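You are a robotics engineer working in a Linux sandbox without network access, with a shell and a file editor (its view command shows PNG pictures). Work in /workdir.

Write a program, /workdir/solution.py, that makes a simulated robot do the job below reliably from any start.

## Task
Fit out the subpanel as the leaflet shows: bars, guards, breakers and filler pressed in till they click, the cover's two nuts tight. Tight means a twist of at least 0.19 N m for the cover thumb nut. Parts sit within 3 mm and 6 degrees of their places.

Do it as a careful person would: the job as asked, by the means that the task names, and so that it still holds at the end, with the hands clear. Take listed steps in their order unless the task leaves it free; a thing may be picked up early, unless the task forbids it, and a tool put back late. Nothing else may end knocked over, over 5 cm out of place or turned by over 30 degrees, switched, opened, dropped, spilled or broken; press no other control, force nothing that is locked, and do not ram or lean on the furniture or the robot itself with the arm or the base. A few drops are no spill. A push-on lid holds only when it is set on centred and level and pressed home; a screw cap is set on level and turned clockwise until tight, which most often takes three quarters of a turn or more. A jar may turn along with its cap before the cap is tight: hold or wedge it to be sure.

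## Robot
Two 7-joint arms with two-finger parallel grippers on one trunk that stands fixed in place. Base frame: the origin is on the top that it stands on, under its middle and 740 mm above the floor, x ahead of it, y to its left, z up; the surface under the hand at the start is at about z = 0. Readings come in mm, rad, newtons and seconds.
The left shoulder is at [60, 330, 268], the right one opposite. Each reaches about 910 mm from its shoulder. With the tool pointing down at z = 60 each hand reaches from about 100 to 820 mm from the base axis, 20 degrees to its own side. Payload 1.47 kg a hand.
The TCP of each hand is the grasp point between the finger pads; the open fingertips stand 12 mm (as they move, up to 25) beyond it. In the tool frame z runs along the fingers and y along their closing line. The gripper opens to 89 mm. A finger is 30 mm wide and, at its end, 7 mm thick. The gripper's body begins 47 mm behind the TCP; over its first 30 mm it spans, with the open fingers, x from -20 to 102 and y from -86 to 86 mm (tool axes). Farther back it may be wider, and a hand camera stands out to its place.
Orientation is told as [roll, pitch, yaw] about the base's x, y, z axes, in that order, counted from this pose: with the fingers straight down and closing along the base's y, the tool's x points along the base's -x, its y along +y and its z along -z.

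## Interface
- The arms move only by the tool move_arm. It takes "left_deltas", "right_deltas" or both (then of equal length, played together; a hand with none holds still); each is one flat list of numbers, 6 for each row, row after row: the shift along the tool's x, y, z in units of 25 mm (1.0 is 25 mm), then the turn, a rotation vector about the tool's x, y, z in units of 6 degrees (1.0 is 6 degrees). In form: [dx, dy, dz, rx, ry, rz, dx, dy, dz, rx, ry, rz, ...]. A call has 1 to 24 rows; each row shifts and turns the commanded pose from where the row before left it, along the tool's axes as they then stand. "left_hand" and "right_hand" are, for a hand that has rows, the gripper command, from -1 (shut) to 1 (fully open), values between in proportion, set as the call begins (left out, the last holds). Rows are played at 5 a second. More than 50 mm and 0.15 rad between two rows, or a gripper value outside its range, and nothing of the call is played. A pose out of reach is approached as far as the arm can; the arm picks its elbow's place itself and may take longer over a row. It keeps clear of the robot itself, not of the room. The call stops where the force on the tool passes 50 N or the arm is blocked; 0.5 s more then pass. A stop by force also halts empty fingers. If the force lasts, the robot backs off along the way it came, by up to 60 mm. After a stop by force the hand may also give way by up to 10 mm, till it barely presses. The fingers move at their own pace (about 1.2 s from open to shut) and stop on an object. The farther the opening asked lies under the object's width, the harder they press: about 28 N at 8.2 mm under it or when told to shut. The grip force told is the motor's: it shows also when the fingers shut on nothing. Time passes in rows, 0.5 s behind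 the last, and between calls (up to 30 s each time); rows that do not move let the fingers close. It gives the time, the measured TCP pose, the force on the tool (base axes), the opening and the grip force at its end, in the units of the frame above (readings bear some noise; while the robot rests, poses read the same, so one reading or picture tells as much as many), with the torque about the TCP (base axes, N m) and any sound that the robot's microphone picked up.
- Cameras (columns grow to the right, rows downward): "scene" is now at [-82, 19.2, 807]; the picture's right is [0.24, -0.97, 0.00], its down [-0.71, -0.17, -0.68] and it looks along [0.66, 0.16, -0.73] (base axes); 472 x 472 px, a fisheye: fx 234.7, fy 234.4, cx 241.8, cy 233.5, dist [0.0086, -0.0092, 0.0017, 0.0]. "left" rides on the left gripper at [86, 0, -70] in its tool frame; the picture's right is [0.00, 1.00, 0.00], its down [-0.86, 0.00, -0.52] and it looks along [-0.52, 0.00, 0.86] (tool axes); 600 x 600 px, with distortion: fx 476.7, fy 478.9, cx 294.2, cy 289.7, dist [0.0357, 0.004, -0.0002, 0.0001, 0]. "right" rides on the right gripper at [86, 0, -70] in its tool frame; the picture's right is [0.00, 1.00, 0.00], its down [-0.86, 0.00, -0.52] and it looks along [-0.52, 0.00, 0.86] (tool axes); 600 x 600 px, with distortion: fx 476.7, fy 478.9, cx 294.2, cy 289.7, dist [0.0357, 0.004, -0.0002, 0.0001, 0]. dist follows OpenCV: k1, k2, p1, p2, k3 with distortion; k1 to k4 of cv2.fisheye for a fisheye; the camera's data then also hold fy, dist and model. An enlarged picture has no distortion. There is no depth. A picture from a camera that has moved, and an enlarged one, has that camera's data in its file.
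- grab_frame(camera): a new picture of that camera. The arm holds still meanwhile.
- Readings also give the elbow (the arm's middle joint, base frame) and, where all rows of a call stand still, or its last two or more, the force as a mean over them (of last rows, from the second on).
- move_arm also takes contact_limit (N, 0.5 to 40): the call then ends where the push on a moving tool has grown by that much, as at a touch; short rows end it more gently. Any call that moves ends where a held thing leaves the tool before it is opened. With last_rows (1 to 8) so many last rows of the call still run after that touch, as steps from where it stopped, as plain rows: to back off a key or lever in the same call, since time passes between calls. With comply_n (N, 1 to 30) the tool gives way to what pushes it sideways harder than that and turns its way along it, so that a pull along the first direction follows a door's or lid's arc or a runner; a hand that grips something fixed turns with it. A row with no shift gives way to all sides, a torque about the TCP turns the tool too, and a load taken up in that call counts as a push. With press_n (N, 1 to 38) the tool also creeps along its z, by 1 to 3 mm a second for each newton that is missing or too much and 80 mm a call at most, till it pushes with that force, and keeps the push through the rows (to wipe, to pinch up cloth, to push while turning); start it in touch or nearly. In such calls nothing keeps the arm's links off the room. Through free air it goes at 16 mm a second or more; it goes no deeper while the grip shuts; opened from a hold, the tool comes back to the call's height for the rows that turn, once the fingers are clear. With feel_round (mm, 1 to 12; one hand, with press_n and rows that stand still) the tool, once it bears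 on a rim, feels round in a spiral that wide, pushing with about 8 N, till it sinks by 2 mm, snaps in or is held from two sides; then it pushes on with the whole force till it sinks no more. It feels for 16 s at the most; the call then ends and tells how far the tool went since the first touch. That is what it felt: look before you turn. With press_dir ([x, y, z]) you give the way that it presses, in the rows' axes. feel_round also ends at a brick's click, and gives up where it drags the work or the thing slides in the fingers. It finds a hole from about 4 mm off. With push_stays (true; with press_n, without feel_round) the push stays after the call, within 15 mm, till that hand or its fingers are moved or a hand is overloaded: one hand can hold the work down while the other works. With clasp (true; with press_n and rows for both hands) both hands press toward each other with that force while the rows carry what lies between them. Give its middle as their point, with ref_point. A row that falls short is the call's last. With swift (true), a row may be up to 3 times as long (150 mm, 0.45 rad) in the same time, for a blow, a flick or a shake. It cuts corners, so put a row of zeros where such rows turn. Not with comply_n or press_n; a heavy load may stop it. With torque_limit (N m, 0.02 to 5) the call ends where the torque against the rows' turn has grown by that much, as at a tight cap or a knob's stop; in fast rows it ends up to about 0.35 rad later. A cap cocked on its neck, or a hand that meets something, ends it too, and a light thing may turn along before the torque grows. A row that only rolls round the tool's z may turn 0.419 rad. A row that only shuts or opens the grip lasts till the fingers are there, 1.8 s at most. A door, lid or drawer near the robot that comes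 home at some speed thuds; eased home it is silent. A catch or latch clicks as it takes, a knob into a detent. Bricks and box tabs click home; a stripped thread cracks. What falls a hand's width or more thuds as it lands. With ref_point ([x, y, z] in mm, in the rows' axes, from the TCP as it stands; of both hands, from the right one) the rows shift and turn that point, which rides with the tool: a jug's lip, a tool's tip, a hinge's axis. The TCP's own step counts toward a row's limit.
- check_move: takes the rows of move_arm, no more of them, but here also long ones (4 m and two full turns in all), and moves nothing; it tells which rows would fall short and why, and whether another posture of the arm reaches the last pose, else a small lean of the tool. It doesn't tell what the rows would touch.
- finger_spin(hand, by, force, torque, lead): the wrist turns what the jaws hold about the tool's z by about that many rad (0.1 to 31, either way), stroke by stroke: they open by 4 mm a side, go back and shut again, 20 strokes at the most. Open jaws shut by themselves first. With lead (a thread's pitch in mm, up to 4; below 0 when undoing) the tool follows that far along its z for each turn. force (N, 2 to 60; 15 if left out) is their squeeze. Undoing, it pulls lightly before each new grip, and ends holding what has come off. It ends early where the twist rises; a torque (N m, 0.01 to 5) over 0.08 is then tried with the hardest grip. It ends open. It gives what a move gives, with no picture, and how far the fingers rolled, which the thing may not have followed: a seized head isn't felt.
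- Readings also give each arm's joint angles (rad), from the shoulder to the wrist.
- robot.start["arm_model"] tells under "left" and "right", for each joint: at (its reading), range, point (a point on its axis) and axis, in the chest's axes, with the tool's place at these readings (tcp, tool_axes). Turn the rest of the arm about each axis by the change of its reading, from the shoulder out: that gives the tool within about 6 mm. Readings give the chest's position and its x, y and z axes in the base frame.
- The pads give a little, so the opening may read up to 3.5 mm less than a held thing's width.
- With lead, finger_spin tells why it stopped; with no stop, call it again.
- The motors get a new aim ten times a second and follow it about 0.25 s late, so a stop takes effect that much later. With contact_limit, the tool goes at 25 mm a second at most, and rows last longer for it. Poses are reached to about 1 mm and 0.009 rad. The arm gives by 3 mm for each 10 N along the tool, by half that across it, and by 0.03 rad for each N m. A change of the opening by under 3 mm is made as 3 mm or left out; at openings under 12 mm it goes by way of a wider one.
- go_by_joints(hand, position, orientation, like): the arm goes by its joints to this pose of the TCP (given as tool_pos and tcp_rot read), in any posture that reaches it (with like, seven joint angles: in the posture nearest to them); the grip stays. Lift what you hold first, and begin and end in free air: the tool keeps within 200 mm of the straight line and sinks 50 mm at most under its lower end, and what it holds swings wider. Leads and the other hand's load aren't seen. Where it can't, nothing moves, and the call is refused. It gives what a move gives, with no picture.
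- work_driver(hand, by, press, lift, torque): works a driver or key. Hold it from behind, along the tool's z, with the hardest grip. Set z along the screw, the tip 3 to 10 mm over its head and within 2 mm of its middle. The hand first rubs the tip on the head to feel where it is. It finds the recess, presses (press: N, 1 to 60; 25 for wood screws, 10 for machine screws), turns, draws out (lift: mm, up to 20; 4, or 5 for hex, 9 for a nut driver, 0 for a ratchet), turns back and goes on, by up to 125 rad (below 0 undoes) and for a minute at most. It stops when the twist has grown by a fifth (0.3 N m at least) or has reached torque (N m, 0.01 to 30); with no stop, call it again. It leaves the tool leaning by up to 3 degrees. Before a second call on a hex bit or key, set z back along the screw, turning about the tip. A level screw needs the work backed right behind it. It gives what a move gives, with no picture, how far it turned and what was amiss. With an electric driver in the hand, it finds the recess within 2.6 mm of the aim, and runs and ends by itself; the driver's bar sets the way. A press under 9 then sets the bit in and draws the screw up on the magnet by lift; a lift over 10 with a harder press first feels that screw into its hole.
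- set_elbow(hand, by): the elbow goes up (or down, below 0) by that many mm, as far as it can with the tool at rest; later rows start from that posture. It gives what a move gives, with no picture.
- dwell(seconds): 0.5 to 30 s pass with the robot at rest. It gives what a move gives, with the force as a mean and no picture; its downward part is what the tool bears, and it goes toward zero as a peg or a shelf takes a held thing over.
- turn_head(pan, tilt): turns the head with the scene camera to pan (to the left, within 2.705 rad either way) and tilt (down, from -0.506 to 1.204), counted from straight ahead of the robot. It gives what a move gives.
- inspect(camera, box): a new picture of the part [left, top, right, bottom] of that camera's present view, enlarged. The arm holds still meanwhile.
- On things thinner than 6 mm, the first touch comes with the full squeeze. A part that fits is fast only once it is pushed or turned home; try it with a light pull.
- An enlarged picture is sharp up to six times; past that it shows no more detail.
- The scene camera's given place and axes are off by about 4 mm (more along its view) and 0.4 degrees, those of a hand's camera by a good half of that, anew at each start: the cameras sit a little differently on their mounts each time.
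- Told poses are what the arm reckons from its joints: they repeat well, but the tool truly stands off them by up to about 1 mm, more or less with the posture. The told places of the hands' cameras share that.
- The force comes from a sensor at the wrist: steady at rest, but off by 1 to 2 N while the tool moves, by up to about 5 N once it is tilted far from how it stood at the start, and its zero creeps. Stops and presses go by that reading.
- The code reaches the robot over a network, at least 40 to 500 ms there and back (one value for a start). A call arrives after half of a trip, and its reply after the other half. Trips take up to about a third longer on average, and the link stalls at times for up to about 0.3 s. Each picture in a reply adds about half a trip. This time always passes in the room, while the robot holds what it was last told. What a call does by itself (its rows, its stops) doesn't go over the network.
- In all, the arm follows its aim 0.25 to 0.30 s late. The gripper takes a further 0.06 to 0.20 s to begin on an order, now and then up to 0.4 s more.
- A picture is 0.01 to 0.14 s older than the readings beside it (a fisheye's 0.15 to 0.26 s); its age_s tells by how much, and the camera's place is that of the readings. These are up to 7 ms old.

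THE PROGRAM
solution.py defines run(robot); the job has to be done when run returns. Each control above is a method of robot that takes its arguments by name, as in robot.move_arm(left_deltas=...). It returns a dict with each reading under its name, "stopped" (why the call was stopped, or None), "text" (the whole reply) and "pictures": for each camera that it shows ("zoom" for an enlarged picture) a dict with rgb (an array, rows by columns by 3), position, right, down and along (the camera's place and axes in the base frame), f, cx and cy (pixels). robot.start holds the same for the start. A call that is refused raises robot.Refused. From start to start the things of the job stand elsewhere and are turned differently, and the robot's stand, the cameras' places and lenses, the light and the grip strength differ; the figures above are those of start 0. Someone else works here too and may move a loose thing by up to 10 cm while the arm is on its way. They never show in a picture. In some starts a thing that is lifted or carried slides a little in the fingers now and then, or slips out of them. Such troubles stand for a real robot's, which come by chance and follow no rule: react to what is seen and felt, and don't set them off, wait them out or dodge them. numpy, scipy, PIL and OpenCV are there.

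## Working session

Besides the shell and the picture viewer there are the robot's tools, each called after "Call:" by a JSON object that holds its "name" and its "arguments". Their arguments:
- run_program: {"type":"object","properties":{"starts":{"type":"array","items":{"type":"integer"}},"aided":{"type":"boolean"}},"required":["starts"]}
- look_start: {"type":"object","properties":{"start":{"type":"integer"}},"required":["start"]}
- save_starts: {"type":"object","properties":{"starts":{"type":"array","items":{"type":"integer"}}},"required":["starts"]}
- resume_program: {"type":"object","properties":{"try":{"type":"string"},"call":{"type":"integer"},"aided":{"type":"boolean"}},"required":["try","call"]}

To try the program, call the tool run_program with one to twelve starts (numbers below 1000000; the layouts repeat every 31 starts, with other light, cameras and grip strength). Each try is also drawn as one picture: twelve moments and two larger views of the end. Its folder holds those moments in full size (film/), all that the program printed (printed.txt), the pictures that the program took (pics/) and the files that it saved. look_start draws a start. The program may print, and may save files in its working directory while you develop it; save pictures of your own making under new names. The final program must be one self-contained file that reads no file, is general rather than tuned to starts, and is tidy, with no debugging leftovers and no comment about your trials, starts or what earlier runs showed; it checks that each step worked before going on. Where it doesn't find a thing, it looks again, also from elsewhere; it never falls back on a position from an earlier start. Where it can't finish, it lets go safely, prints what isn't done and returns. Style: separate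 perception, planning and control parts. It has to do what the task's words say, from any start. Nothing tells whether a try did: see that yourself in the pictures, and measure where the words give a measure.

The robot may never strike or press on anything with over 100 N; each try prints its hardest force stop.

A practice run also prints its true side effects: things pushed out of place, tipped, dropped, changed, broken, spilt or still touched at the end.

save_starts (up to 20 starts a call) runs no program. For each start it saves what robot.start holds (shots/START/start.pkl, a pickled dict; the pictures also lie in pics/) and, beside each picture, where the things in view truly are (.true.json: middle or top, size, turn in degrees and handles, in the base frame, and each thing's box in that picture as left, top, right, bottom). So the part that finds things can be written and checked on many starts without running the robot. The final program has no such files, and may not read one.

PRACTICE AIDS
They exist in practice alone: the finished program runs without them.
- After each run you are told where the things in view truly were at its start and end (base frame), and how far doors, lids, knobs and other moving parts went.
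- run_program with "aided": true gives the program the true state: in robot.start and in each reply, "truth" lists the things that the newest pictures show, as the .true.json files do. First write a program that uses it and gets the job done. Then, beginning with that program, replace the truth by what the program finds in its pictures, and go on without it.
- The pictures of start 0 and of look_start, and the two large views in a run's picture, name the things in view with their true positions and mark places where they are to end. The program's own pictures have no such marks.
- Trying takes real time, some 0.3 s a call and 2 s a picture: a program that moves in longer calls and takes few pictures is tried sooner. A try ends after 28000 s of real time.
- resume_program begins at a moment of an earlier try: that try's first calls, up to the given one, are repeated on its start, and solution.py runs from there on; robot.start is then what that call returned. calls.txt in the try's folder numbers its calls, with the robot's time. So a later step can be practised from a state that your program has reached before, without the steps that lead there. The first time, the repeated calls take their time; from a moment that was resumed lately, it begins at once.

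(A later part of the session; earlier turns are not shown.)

View /tmp/m.png

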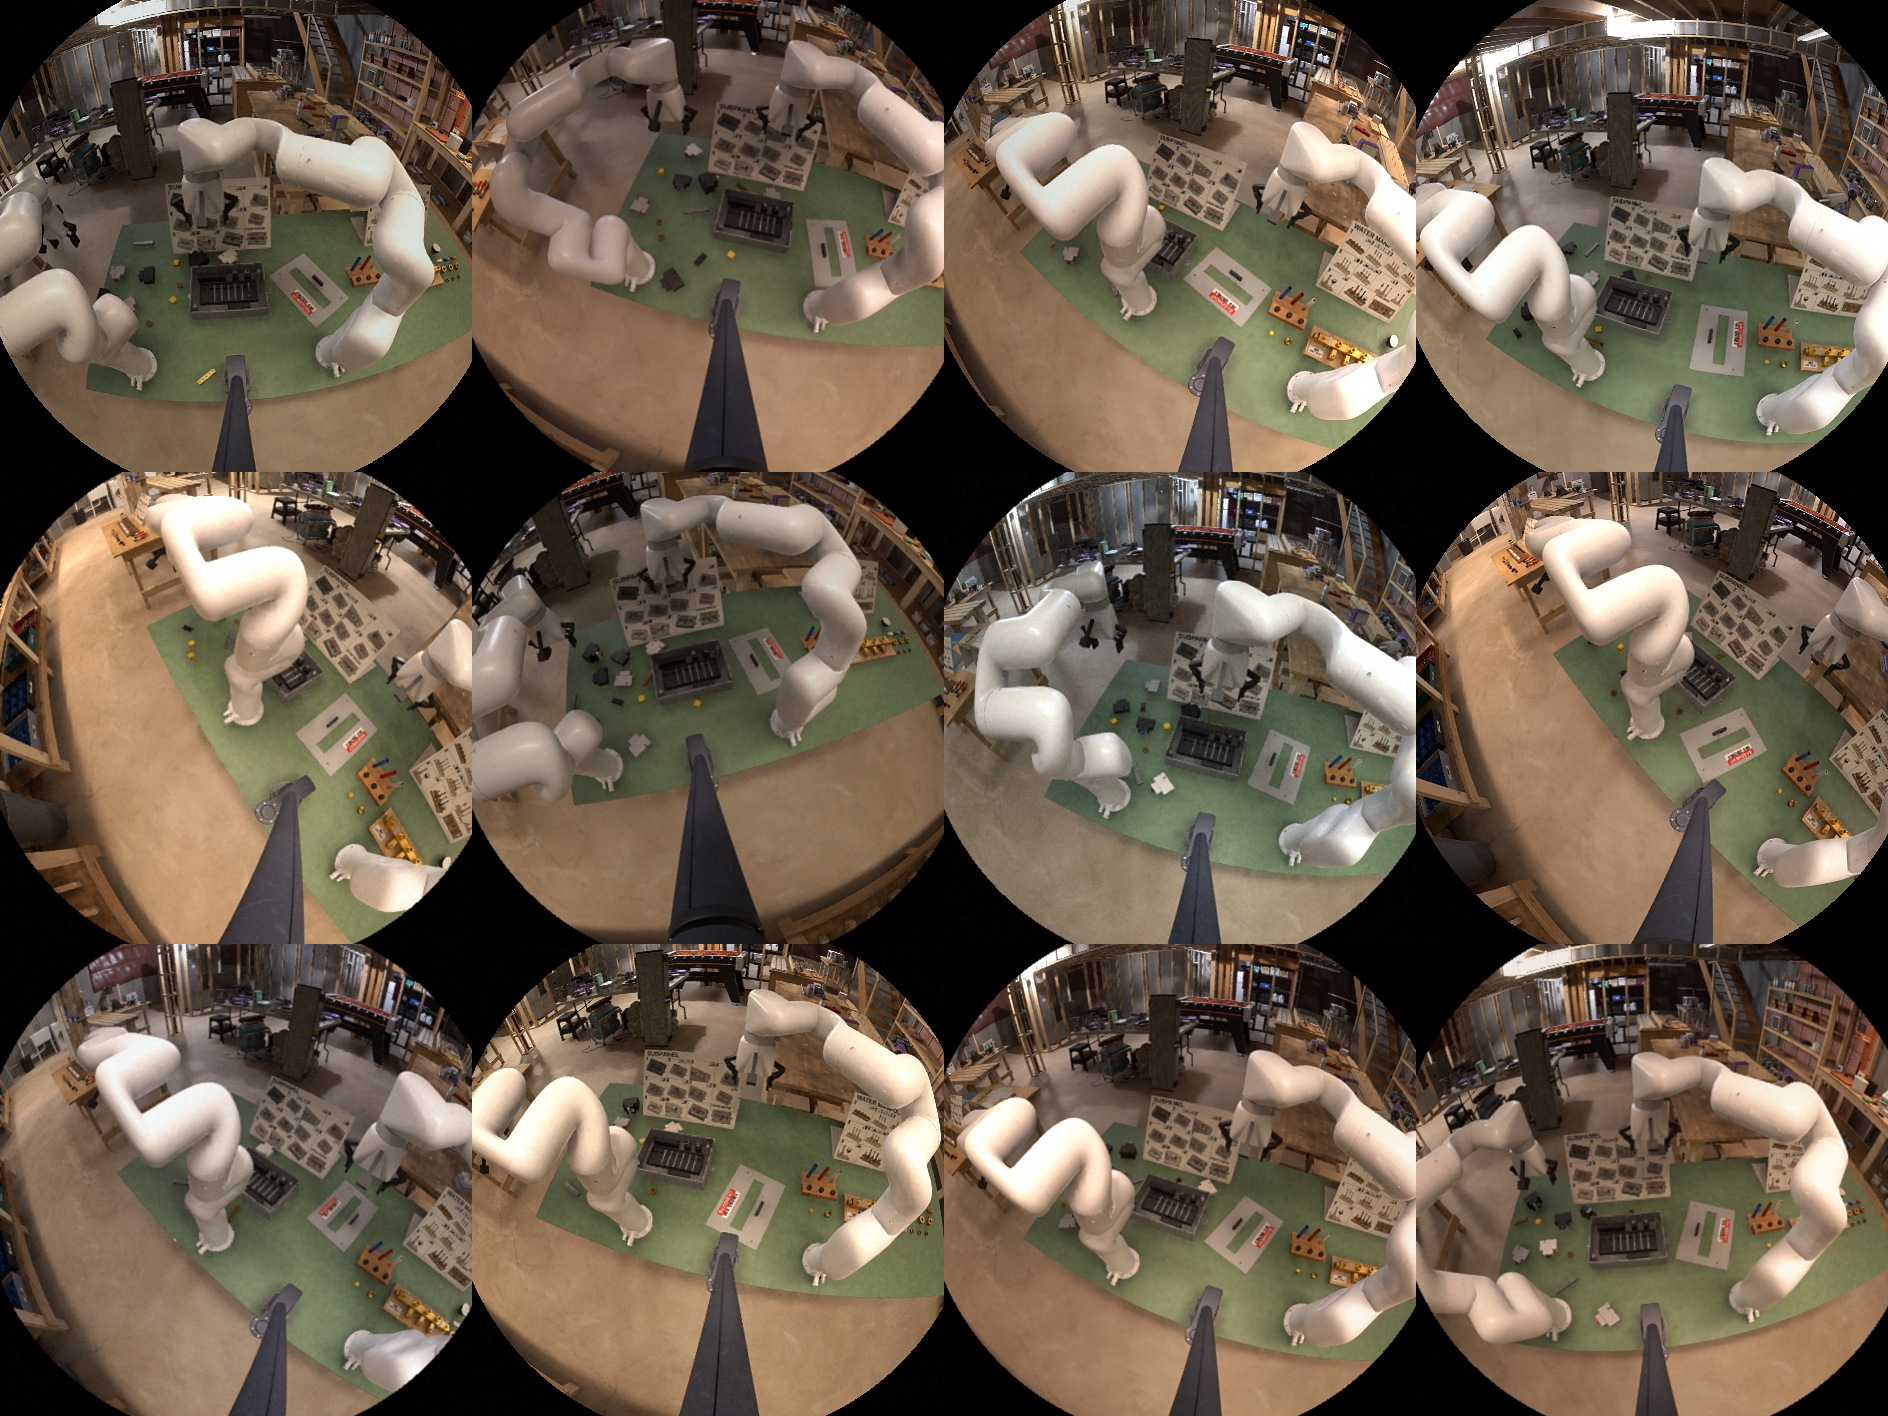

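```bash
mkdir -p /workdir/dev; cd /workdir; mv dev_list*.py dev/; cat > dev/base.py <<'E'
import numpy as np, math, pickle
from scipy.spatial.transform import Rotation as Rot
R0=np.diag([-1.,1.,-1.])
def rpy2R(r): return Rot.from_euler('xyz',r).as_matrix()@R0
def R2rpy(R): return Rot.from_matrix(R@R0).as_euler('xyz')
class B:
    def __init__(s,robot):
        s.r=robot; s.last=robot.start
        s.p={h:np.array(robot.start[h+'_tool_pos'],float) for h in('left','right')}
        s.R={h:rpy2R(robot.start[h+'_tcp_rot']) for h in('left','right')}
    def upd(s,rep):
        s.last=rep
        for h in('left','right'):
            if h+'_tool_pos' in rep:
                s.p[h]=np.array(rep[h+'_tool_pos'],float); s.R[h]=rpy2R(rep[h+'_tcp_rot'])
        return rep
    def rows(s,h,p,R,step=40,ang=0.13):
        p0,Ra=s.p[h],s.R[h]
        rv=Rot.from_matrix(Ra.T@R).as_rotvec()
        n=max(1,int(math.ceil(max(np.linalg.norm(p-p0)/step,np.linalg.norm(rv)/ang))))
        out=[];Rc=Ra.copy()
        for i in range(n):
            out.append(list(Rc.T@(p-p0)/n/25)+list(rv/n/math.radians(6)))
            Rc=Rc@Rot.from_rotvec(rv/n).as_matrix()
        return out
    def go(s,h,p,R=None,hand=None,step=40,**kw):
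        p=np.array(p,float); R=s.R[h] if R is None else R
        rows=s.rows(h,p,R,step)
        for i in range(0,len(rows),24):
            a={h+'_deltas':[float(v) for r in rows[i:i+24] for v in r]}
            if hand is not None: a[h+'_hand']=hand
            rep=s.upd(s.r.move_arm(**a,**kw))
            if rep['stopped']: print('STOP',rep['stopped']); break
        return rep
E
cat dev/base.py > solution.py; cat >> solution.py <<'E'
def run(robot):
    b=B(robot)
    print(robot.start.keys())
    rep=b.go('left',[300,450,330])
    print(rep['text']); print(rep.keys(), rep['pictures'].keys())
    rep=b.go('right',[330,-20,300],rpy2R([0,-0.6,0]))
    print(rep['text'])
    rep=robot.grab_frame(camera='right'); print(rep['text'])
    for box in ([100,100,300,300],[300,100,500,300],[100,250,300,450],[300,250,500,450]):
        rep=robot.inspect(camera='right',box=box); print(rep['text'],{k:v for k,v in rep['pictures']['zoom'].items() if k!='rgb'},rep['pictures']['zoom']['rgb'].shape)
    rep=b.go('right',[300,-20,300],rpy2R([0,0.5,0]))
    rep=robot.grab_frame(camera='right'); print(rep['text'])
    rep=b.go('right',[300,-350,330],rpy2R([0,0,0]))
    rep=robot.turn_head(pan=0.0,tilt=0.8); print(rep['text'])
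    rep=robot.inspect(camera='scene',box=[170,150,310,290]); print(rep['text'],{k:v for k,v in rep['pictures']['zoom'].items() if k!='rgb'},rep['pictures']['zoom']['rgb'].shape)
E
```

```text
(no output)
```

Call:
{"name": "run_program", "arguments": {"starts": [3], "aided": true}}

```text
start 3: the program ran to its end; ended at 15 s after 12 calls; force stops 0; side effects: none; picture: runs/004_start3/film.png
truly, at the start (base frame, mm): subpanel cover middle [287.0, -370.0, 11.0], turned -168.0 degrees; neutral bar middle [334.0, 186.0, 7.0], turned -69.0 degrees; ground bar middle [476.0, 26.0, 7.0], turned -124.0 degrees; lug guard middle [183.0, 19.0, 10.0], turned 153.0 degrees; lug guard middle [487.0, 386.0, 10.0], turned 178.0 degrees; main breaker middle [466.0, 164.0, 25.0], turned -29.0 degrees; blue-handled breaker middle [444.0, 282.0, 12.0], turned -156.0 degrees; red-handled breaker middle [308.0, 407.0, 12.0], turned 15.0 degrees; red-handled breaker middle [470.0, -89.0, 12.0], turned 97.0 degrees; blue-handled breaker middle [39.0, 200.0, 12.0], turned 161.0 degrees; ground fault breaker middle [627.0, 287.0, 12.0], turned 167.0 degrees; filler plate middle [144.0, 121.0, 9.0], turned 64.0 degrees; subpanel leaflet middle [634.0, -20.0, 133.0], turned -90.0 degrees
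truly, at the end (base frame, mm): subpanel cover middle [287.0, -370.0, 11.0], turned -168.0 degrees; neutral bar middle [334.0, 186.0, 7.0], turned -69.0 degrees; ground bar middle [476.0, 26.0, 7.0], turned -124.0 degrees; lug guard middle [183.0, 19.0, 10.0], turned 153.0 degrees; lug guard middle [487.0, 386.0, 10.0], turned 178.0 degrees; main breaker middle [466.0, 164.0, 25.0], turned -29.0 degrees; blue-handled breaker middle [444.0, 282.0, 12.0], turned -156.0 degrees; red-handled breaker middle [308.0, 407.0, 12.0], turned 15.0 degrees; red-handled breaker middle [470.0, -89.0, 12.0], turned 97.0 degrees; blue-handled breaker middle [39.0, 200.0, 12.0], turned 161.0 degrees; ground fault breaker middle [627.0, 287.0, 12.0], turned 167.0 degrees; filler plate middle [144.0, 121.0, 9.0], turned 64.0 degrees; cover thumb nut middle [192.0, 283.0, 7.0], turned 35.0 degrees; blue pex pipe middle [380.0, -560.0, 53.0], turned -90.0 degrees; pipe stopper middle [320.0, -560.0, 26.0], turned -90.0 degrees; red pex pipe middle [380.0, -610.0, 53.0], turned -90.0 degrees
e: 0.0
right_joint angles: [0.616, -0.511, 0.407, 2.442, -0.403, 0.88, -1.92]
right_elbow: [-35.0, -372.0, 547.0]
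right joints allow a turn about the tool's z of: [5.934, -1.222]
chest position: [0.1, 0.0, 267.8]
chest axes: [[1.0, 0.0, 0.0], [0.0, 1.0, 0.0], [0.0, 0.0, 1.0]]
head pan, tilt: [0.229, 1.14]
taken
3.02 times; it has an f, cx and cy of its own {'position': array([219.4, -20.7, 310.2]), 'right': array([ 5.0e-04,  1.0e+00, -2.5e-03]), 'down': array([0.4153, 0.002 , 0.9097]), 'along': array([ 0.9097, -0.0014, -0.4153]), 'f': 1438.0, 'cx': 582.4, 'cy': 567.6, 'age_s': 0.072} (600, 600, 3)
3.02 times; it has an f, cx and cy of its own {'position': array([219.4, -20.7, 310.2]), 'right': array([ 4.0e-04,  1.0e+00, -2.5e-03]), 'down': array([0.4153, 0.002 , 0.9097]), 'along': array([ 0.9097, -0.0014, -0.4153]), 'f': 1439.8, 'cx': -17.6, 'cy': 567.9, 'age_s': 0.067} (600, 600, 3)
3.02 times; it has an f, cx and cy of its own {'position': array([219.4, -20.7, 310.2]), 'right': array([ 4.0e-04,  1.0e+00, -2.5e-03]), 'down': array([0.4152, 0.002 , 0.9097]), 'along': array([ 0.9097, -0.0014, -0.4152]), 'f': 1438.6, 'cx': 582.4, 'cy': 119.7, 'age_s': 0.075} (600, 600, 3)
3.02 times; it has an f, cx and cy of its own {'position': array([219.4, -20.7, 310.2]), 'right': array([ 4.0e-04,  1.0e+00, -2.5e-03]), 'down': array([0.4152, 0.002 , 0.9097]), 'along': array([ 0.9097, -0.0014, -0.4152]), 'f': 1440.4, 'cx': -17.6, 'cy': 119.5, 'age_s': 0.073} (600, 600, 3)
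taken
clock: 14.3
left_tool_pos: [299.8, 450.1, 329.7]
left_tcp_rot: [0.0, 0.0, 0.0]
left_ft_force: [0.0, 0.2, -0.2]
left_torque: [-0.03, 0.01, 0.0]
left_width: 88.8
left_grip_force: 0.0
left_joint angles: [0.866, -1.166, -0.67, 2.295, -0.635, 1.852, -2.782]
left_elbow: [-79.0, 543.9, 421.0]
right_tool_pos: [299.9, -349.3, 330.0]
right_tcp_rot: [-0.004, 0.0, 0.002]
right_ft_force: [0.1, 0.2, 0.1]
right_torque: [-0.02, 0.02, 0.0]
right_width: 88.8
right_grip_force: 0.1
right_joint angles: [0.496, -0.897, -0.339, 2.402, -0.265, 1.607, -2.875]
right_elbow: [-106.0, -440.1, 488.9]
chest position: [0.1, 0.0, 267.8]
chest axes: [[1.0, 0.0, 0.0], [0.0, 1.0, 0.0], [0.0, 0.0, 1.0]]
head pan, tilt: [0.002, 0.801]
3.13 times; it has an f, cx and cy of its own {'position': array([-7.850e+01,  1.000e-01,  8.088e+02]), 'right': array([ 0.0014, -1.    ,  0.    ]), 'down': array([-0.7183, -0.001 , -0.6957]), 'along': array([ 0.6957,  0.001 , -0.7183]), 'f': 734.9, 'cx': 242.3, 'cy': 283.7, 'age_s': 0.179} (472, 472, 3)
```

```bash
cd /workdir; ls -R runs/004_start3; cat runs/004_start3/calls.txt | cut -c1-300; head -50 runs/004_start3/printed.txt
```

```text
runs/004_start3:
calls.txt
film
film.png
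pics
printed.txt
solution.py

runs/004_start3/film:
00_0s.png
01_0s.png
02_5s.png
03_5s.png
04_5s.png
05_5s.png
06_13s.png
07_13s.png
08_13s.png
09_13s.png
10_15s.png
11_15s.png

runs/004_start3/pics:
000_left.json
000_left.png
000_right.json
000_right.png
000_scene.json
000_scene.png
003_right.json
003_right.png
004_zoom.json
004_zoom.png
005_zoom.json
005_zoom.png
007_zoom.json
007_zoom.png
008_zoom.json
008_zoom.png
010_right.json
010_right.png
014_zoom.json
014_zoom.png
1 1.9 s move_arm
2 3.9 s move_arm
3 4.2 s grab_frame
4 4.7 s inspect
5 5.1 s inspect
6 5.6 s inspect
7 6.0 s inspect
8 8.9 s move_arm
9 9.2 s grab_frame
10 12.8 s move_arm
11 14.3 s turn_head
12 14.6 s inspect
dict_keys(['stopped', 'text', 'clock', 'left_tool_pos', 'left_tcp_rot', 'left_ft_force', 'left_torque', 'left_width', 'left_grip_force', 'left_joint angles', 'left_elbow', 'right_tool_pos', 'right_tcp_rot', 'right_ft_force', 'right_torque', 'right_width', 'right_grip_force', 'right_joint angles', 'right_elbow', 'chest position', 'chest axes', 'head pan, tilt', 'truth', 'pictures', 'arm_model'])
clock: 1.9
left_tool_pos: [299.2, 450.4, 329.7]
left_tcp_rot: [-0.003, -0.004, 0.0]
left_ft_force: [-0.3, 0.0, 0.2]
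left_torque: [0.01, -0.03, 0.0]
left_width: 88.8
left_grip_force: 0.1
left_joint angles: [0.864, -1.171, -0.668, 2.297, -0.635, 1.852, -2.782]
left_elbow: [-79.8, 544.1, 419.9]
right_tool_pos: [459.8, -55.2, 348.9]
right_tcp_rot: [0.0, 0.0, 0.0]
right_ft_force: [-0.2, 0.1, 0.1]
right_torque: [-0.01, -0.03, 0.0]
right_width: 88.8
right_grip_force: 0.0
right_joint angles: [0.539, 0.026, 0.065, 1.665, -0.002, 1.452, -2.536]
right_elbow: [110.1, -295.9, 560.0]
left joints allow a turn about the tool's z of: [1.047, -6.283]
chest position: [0.1, 0.0, 267.8]
chest axes: [[1.0, 0.0001, 0.0], [-0.0001, 1.0, 0.0], [0.0, 0.0, 1.0]]
head pan, tilt: [0.229, 1.14]
dict_keys(['stopped', 'text', 'clock', 'left_tool_pos', 'left_tcp_rot', 'left_ft_force', 'left_torque', 'left_width', 'left_grip_force', 'left_joint angles', 'left_elbow', 'right_tool_pos', 'right_tcp_rot', 'right_ft_force', 'right_torque', 'right_width', 'right_grip_force', 'right_joint angles', 'right_elbow', "left joints allow a turn about the tool's z of", 'chest position', 'chest axes', 'head pan, tilt', 'truth', 'pictures']) dict_keys([])
clock: 3.9
left_tool_pos: [299.8, 450.1, 329.7]
left_tcp_rot: [0.0, 0.0, 0.0]
left_ft_force: [0.0, -0.1, 0.0]
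left_torque: [0.01, 0.01, 0.0]
left_width: 88.8
left_grip_force: 0.1
left_joint angles: [0.866, -1.166, -0.67, 2.295, -0.635, 1.852, -2.78]
left_elbow: [-79.0, 544.0, 421.1]
right_tool_pos: [329.9, -20.7, 299.5]
right_tcp_rot: [-0.002, -0.604, 0.002]
right_ft_force: [0.2, 0.1, 0.5]
right_torque: [-0.01, 0.06, -0.01]
right_width: 88.8
right_grip_force: 0.0
right_joint angles: [0.616, -0.511, 0.407, 2.442, -0.403, 0.88, -1.92]
right_elbow: [-35.0, -372.0, 547.0]
right joints allow a turn about the tool's z of: [5.934, -1.222]
chest position: [0.1, 0.0, 267.8]
chest axes: [[1.0, 0.0, 0.0], [0.0, 1.0, 0.0], [0.0, 0.0, 1.0]]
head pan, tilt: [0.229, 1.14]
taken
3.02 times; it has an f, cx and cy of its own {'position': array([219.4, -20.7, 310.2]), 'right': array([ 5.0e-04,  1.0e+00, -2.5e-03]), 'down': array([0.4153, 0.002 , 0.9097]), 'along': array([ 0.9097, -0.0014, -0.4153]), 'f': 1438.0, 'cx': 582.4, 'cy': 567.6, 'age_s': 0.072} (600, 600, 3)
3.02 times; it has an f, cx and cy of its own {'position': array([219.4, -20.7, 310.2]), 'right': array([ 4.0e-04,  1.0e+00, -2.5e-03]), 'down': array([0.4153, 0.002 , 0.9097]), 'along': array([ 0.9097, -0.0014, -0.4153]), 'f': 1439.8, 'cx': -17.6, 'cy': 567.9, 'age_s': 0.067} (600, 600, 3)
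3.02 times; it has an f, cx and cy of its own {'position': array([219.4, -20.7, 310.2]), 'right': array([ 4.0e-04,  1.0e+00, -2.5e-03]), 'down': array([0.4152, 0.002 , 0.9097]), 'along': array([ 0.9097, -0.0014, -0.4152]), 'f': 1438.6, 'cx': 582.4, 'cy': 119.7, 'age_s': 0.075} (600, 600, 3)
3.02 times; it has an f, cx and cy of its own {'position': array([219.4, -20.7, 310.2]), 'right': array([ 4.0e-04,  1.0e+00, -2.5e-03]), 'down': array([0.4152, 0.002 , 0.9097]), 'along': array([ 0.9097, -0.0014, -0.4152]), 'f': 1440.4, 'cx': -17.6, 'cy': 119.5, 'age_s': 0.073} (600, 600, 3)
taken
```

View /workdir/runs/004_start3/film.png

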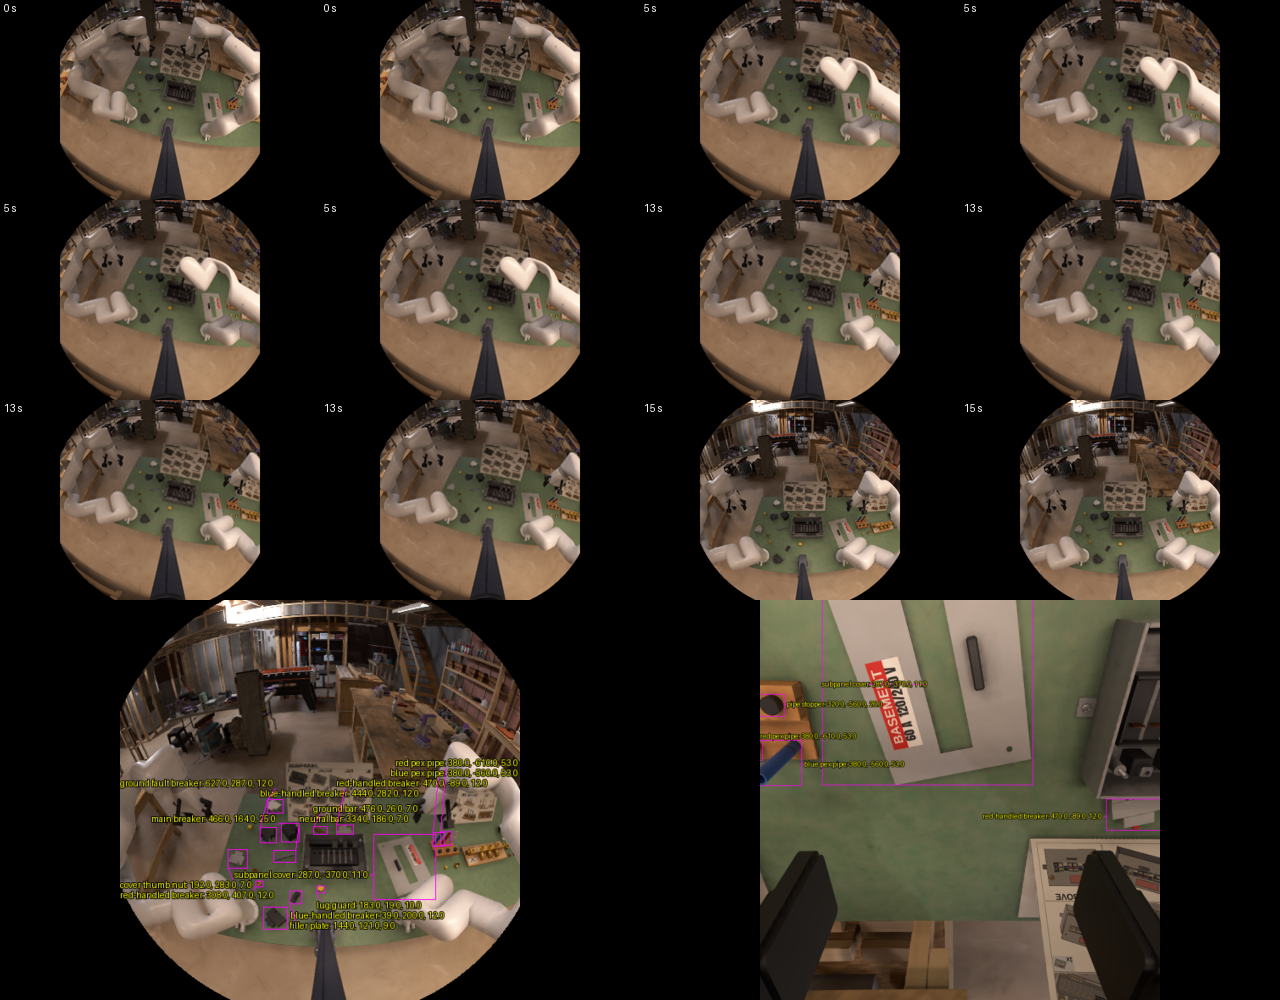

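```bash
cd /workdir/runs/004_start3/pics; python3 - <<'E'
from PIL import Image
W=Image.new('RGB',(1800,1200))
for i,n in enumerate(['003_right','004_zoom','005_zoom','010_right','007_zoom','008_zoom']):
    W.paste(Image.open(n+'.png').rotate(180),(600*(i%3),600*(i//3)))
W.save('/tmp/m.png')
E
```

```text
(no output)
```

View /tmp/m.png

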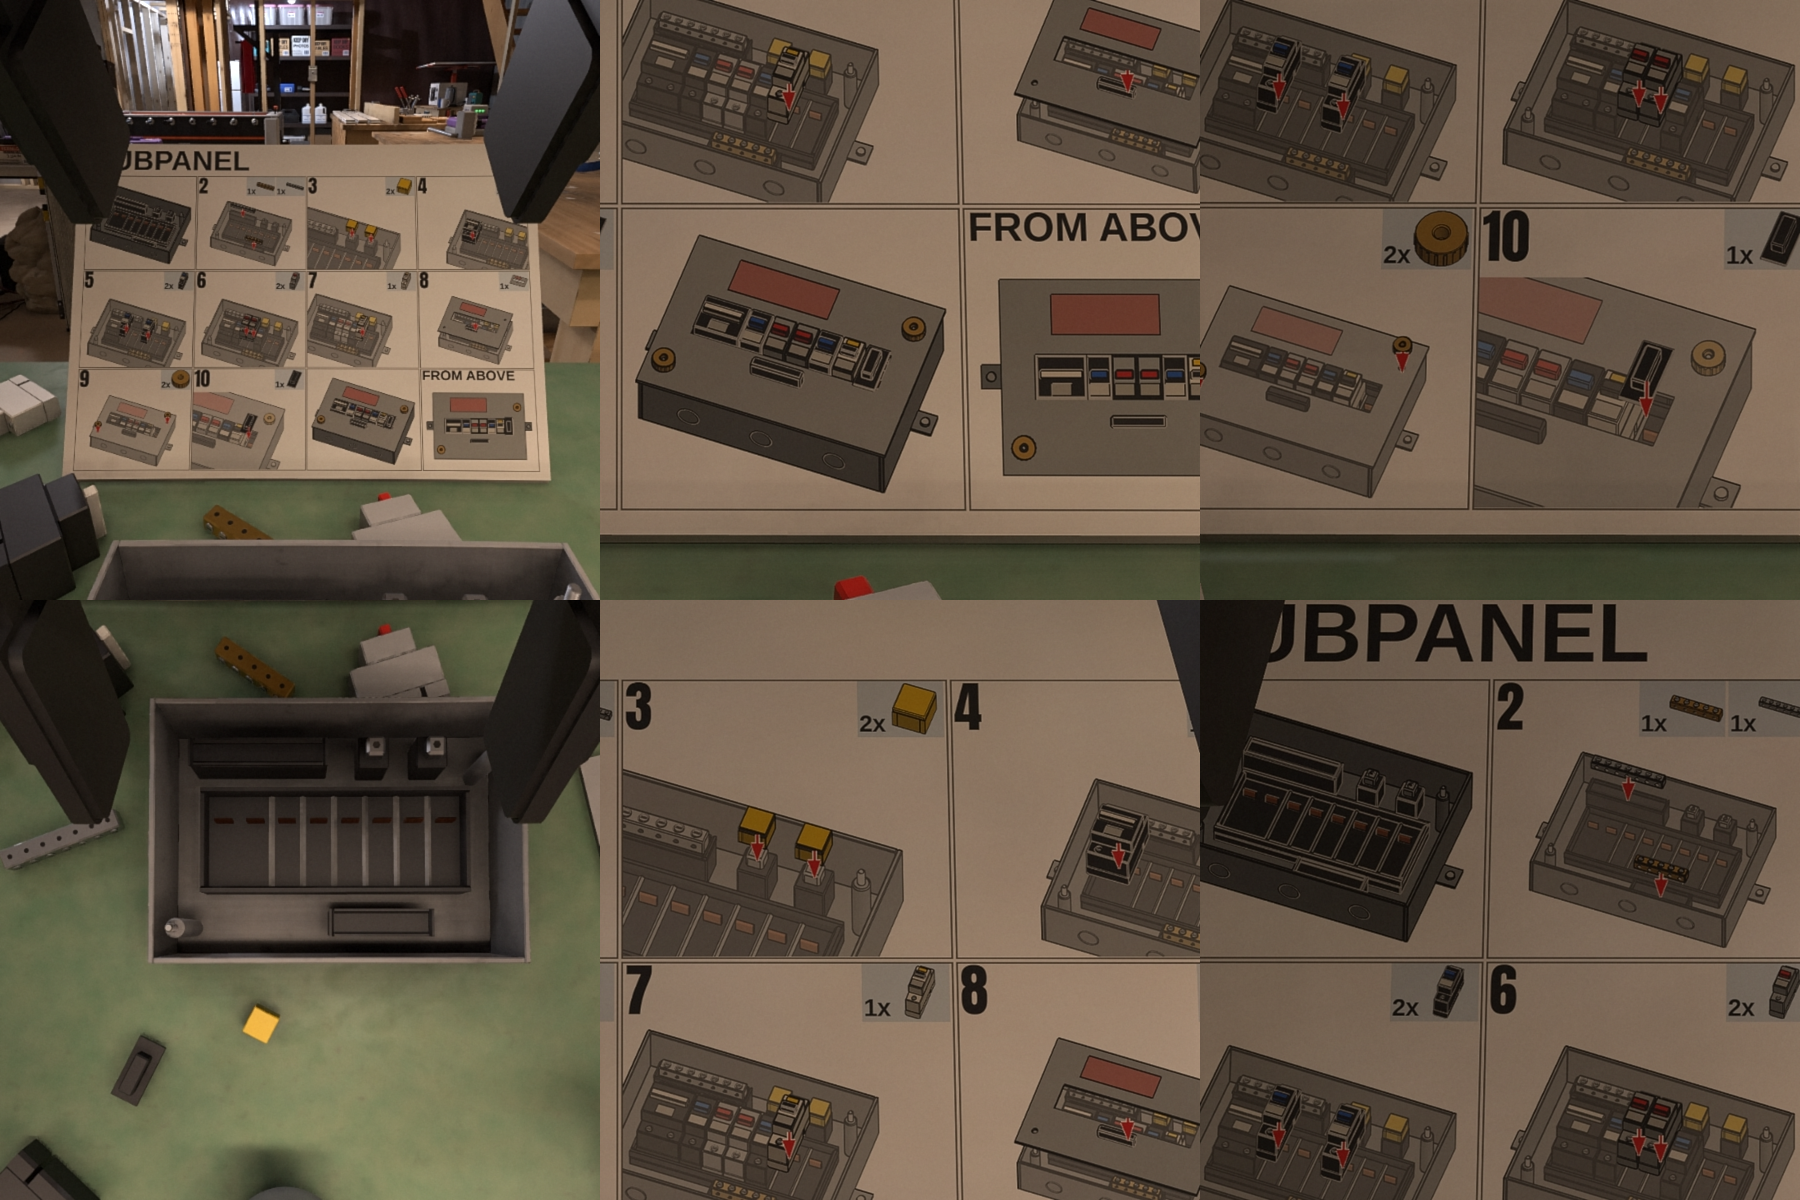

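```bash
cd /workdir; cat dev/base.py > solution.py; cat >> solution.py <<'E'
from PIL import Image
def save(name,rep):
    for k,p in rep['pictures'].items():
        pickle.dump((p,rep.get('truth')),open(f'{name}.pkl','wb'))
def proj(c,P):
    d=np.array(P,float)-c['position']
    z=d@c['along']; return np.array([c['cx']+c['f']*(d@c['right'])/z,c['cy']+c['f']*(d@c['down'])/z])
def camgo(b,h,cam,look,yaw=0):
    d=np.array(look,float)-np.array(cam,float); d/=np.linalg.norm(d)
    hd=math.atan2(d[1],d[0]) if np.hypot(d[0],d[1])>1e-6 else yaw
    el=math.atan2(np.hypot(d[0],d[1]),-d[2])
    R=Rot.from_euler('z',hd).as_matrix()@Rot.from_euler('y',-(el-0.5434)).as_matrix()@R0
    return b.go(h,np.array(cam)-R@np.array([86,0,-70]),R)
def run(robot):
    b=B(robot)
    rep=b.go('left',[300,450,330])
    rep=b.go('right',[330,-20,330],rpy2R([0,-0.75,0]))
    rep=robot.grab_frame(camera='right'); save('full',rep)
    # panels
    rep=b.go('right',[330,-20,300],rpy2R([0,-0.6,0]))
    xs=[[88,196,307,418,530],[78,193,306,420,536],[70,190,306,423,545]]
    ys=[177,270,368,472]
    rep=b.go('right',[330,-20,300],rpy2R([0,-0.72,0]))
    rep=robot.grab_frame(camera='right'); save('full2',rep)
    for i in range(3):
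        for j in range(4):
            cx=(xs[i][j]+xs[i][j+1])/2; cy=(ys[i]+ys[i+1])/2+60
            cx,cy=599-cx,599-cy
            rep=robot.inspect(camera='right',box=[cx-62,cy-62,cx+62,cy+62]); save(f'leaf{i}{j}',rep)
E
```

```text
(no output)
```

Call:
{"name": "run_program", "arguments": {"starts": [3]}}

```text
start 3: the program ran to its end; ended at 13 s after 18 calls; force stops 0; side effects: none; picture: runs/005_start3/film.png
truly, at the start (base frame, mm): subpanel cover middle [287.0, -370.0, 11.0], turned -168.0 degrees; neutral bar middle [334.0, 186.0, 7.0], turned -69.0 degrees; ground bar middle [476.0, 26.0, 7.0], turned -124.0 degrees; lug guard middle [183.0, 19.0, 10.0], turned 153.0 degrees; lug guard middle [487.0, 386.0, 10.0], turned 178.0 degrees; main breaker middle [466.0, 164.0, 25.0], turned -29.0 degrees; blue-handled breaker middle [444.0, 282.0, 12.0], turned -156.0 degrees; red-handled breaker middle [308.0, 407.0, 12.0], turned 15.0 degrees; red-handled breaker middle [470.0, -89.0, 12.0], turned 97.0 degrees; blue-handled breaker middle [39.0, 200.0, 12.0], turned 161.0 degrees; ground fault breaker middle [627.0, 287.0, 12.0], turned 167.0 degrees; filler plate middle [144.0, 121.0, 9.0], turned 64.0 degrees; subpanel leaflet middle [634.0, -20.0, 133.0], turned -90.0 degrees
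truly, at the end (base frame, mm): subpanel cover middle [287.0, -370.0, 11.0], turned -168.0 degrees; neutral bar middle [334.0, 186.0, 7.0], turned -69.0 degrees; ground bar middle [476.0, 26.0, 7.0], turned -124.0 degrees; lug guard middle [183.0, 19.0, 10.0], turned 153.0 degrees; lug guard middle [487.0, 386.0, 10.0], turned 178.0 degrees; main breaker middle [466.0, 164.0, 25.0], turned -29.0 degrees; blue-handled breaker middle [444.0, 282.0, 12.0], turned -156.0 degrees; red-handled breaker middle [308.0, 407.0, 12.0], turned 15.0 degrees; red-handled breaker middle [470.0, -89.0, 12.0], turned 97.0 degrees; blue-handled breaker middle [39.0, 200.0, 12.0], turned 161.0 degrees; ground fault breaker middle [627.0, 287.0, 12.0], turned 167.0 degrees; filler plate middle [144.0, 121.0, 9.0], turned 64.0 degrees; subpanel leaflet middle [634.0, -20.0, 133.0], turned -90.0 degrees
```

```bash
cd /workdir/runs/005_start3; ls . pics; python3 - <<'E'
from PIL import Image, ImageOps
import pickle,glob
import numpy as np
def L(n):
    p=pickle.load(open(n,'rb'))[0]['rgb'].astype(float)
    p=np.clip(p*np.array([1.6,1.9,2.2]),0,255).astype('uint8')
    return Image.fromarray(p).rotate(180)
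for k,names in enumerate([['00','01','02','03','10','11'],['12','13','20','21','22','23']]):
    W=Image.new('RGB',(1800,1200))
    for i,n in enumerate(names): W.paste(L(f'leaf{n}.pkl'),(600*(i%3),600*(i//3)))
    W.save(f'/tmp/m{k}.png')
E
```

```text
.:
calls.txt
film
film.png
full.pkl
full2.pkl
leaf00.pkl
leaf01.pkl
leaf02.pkl
leaf03.pkl
leaf10.pkl
leaf11.pkl
leaf12.pkl
leaf13.pkl
leaf20.pkl
leaf21.pkl
leaf22.pkl
leaf23.pkl
pics
printed.txt
solution.py

pics:
000_left.json
000_left.png
000_right.json
000_right.png
000_scene.json
000_scene.png
003_right.json
003_right.png
007_right.json
007_right.png
008_zoom.json
008_zoom.png
009_zoom.json
009_zoom.png
010_zoom.json
010_zoom.png
011_zoom.json
011_zoom.png
012_zoom.json
012_zoom.png
013_zoom.json
013_zoom.png
014_zoom.json
014_zoom.png
015_zoom.json
015_zoom.png
016_zoom.json
016_zoom.png
018_zoom.json
018_zoom.png
019_zoom.json
019_zoom.png
020_zoom.json
020_zoom.png
```

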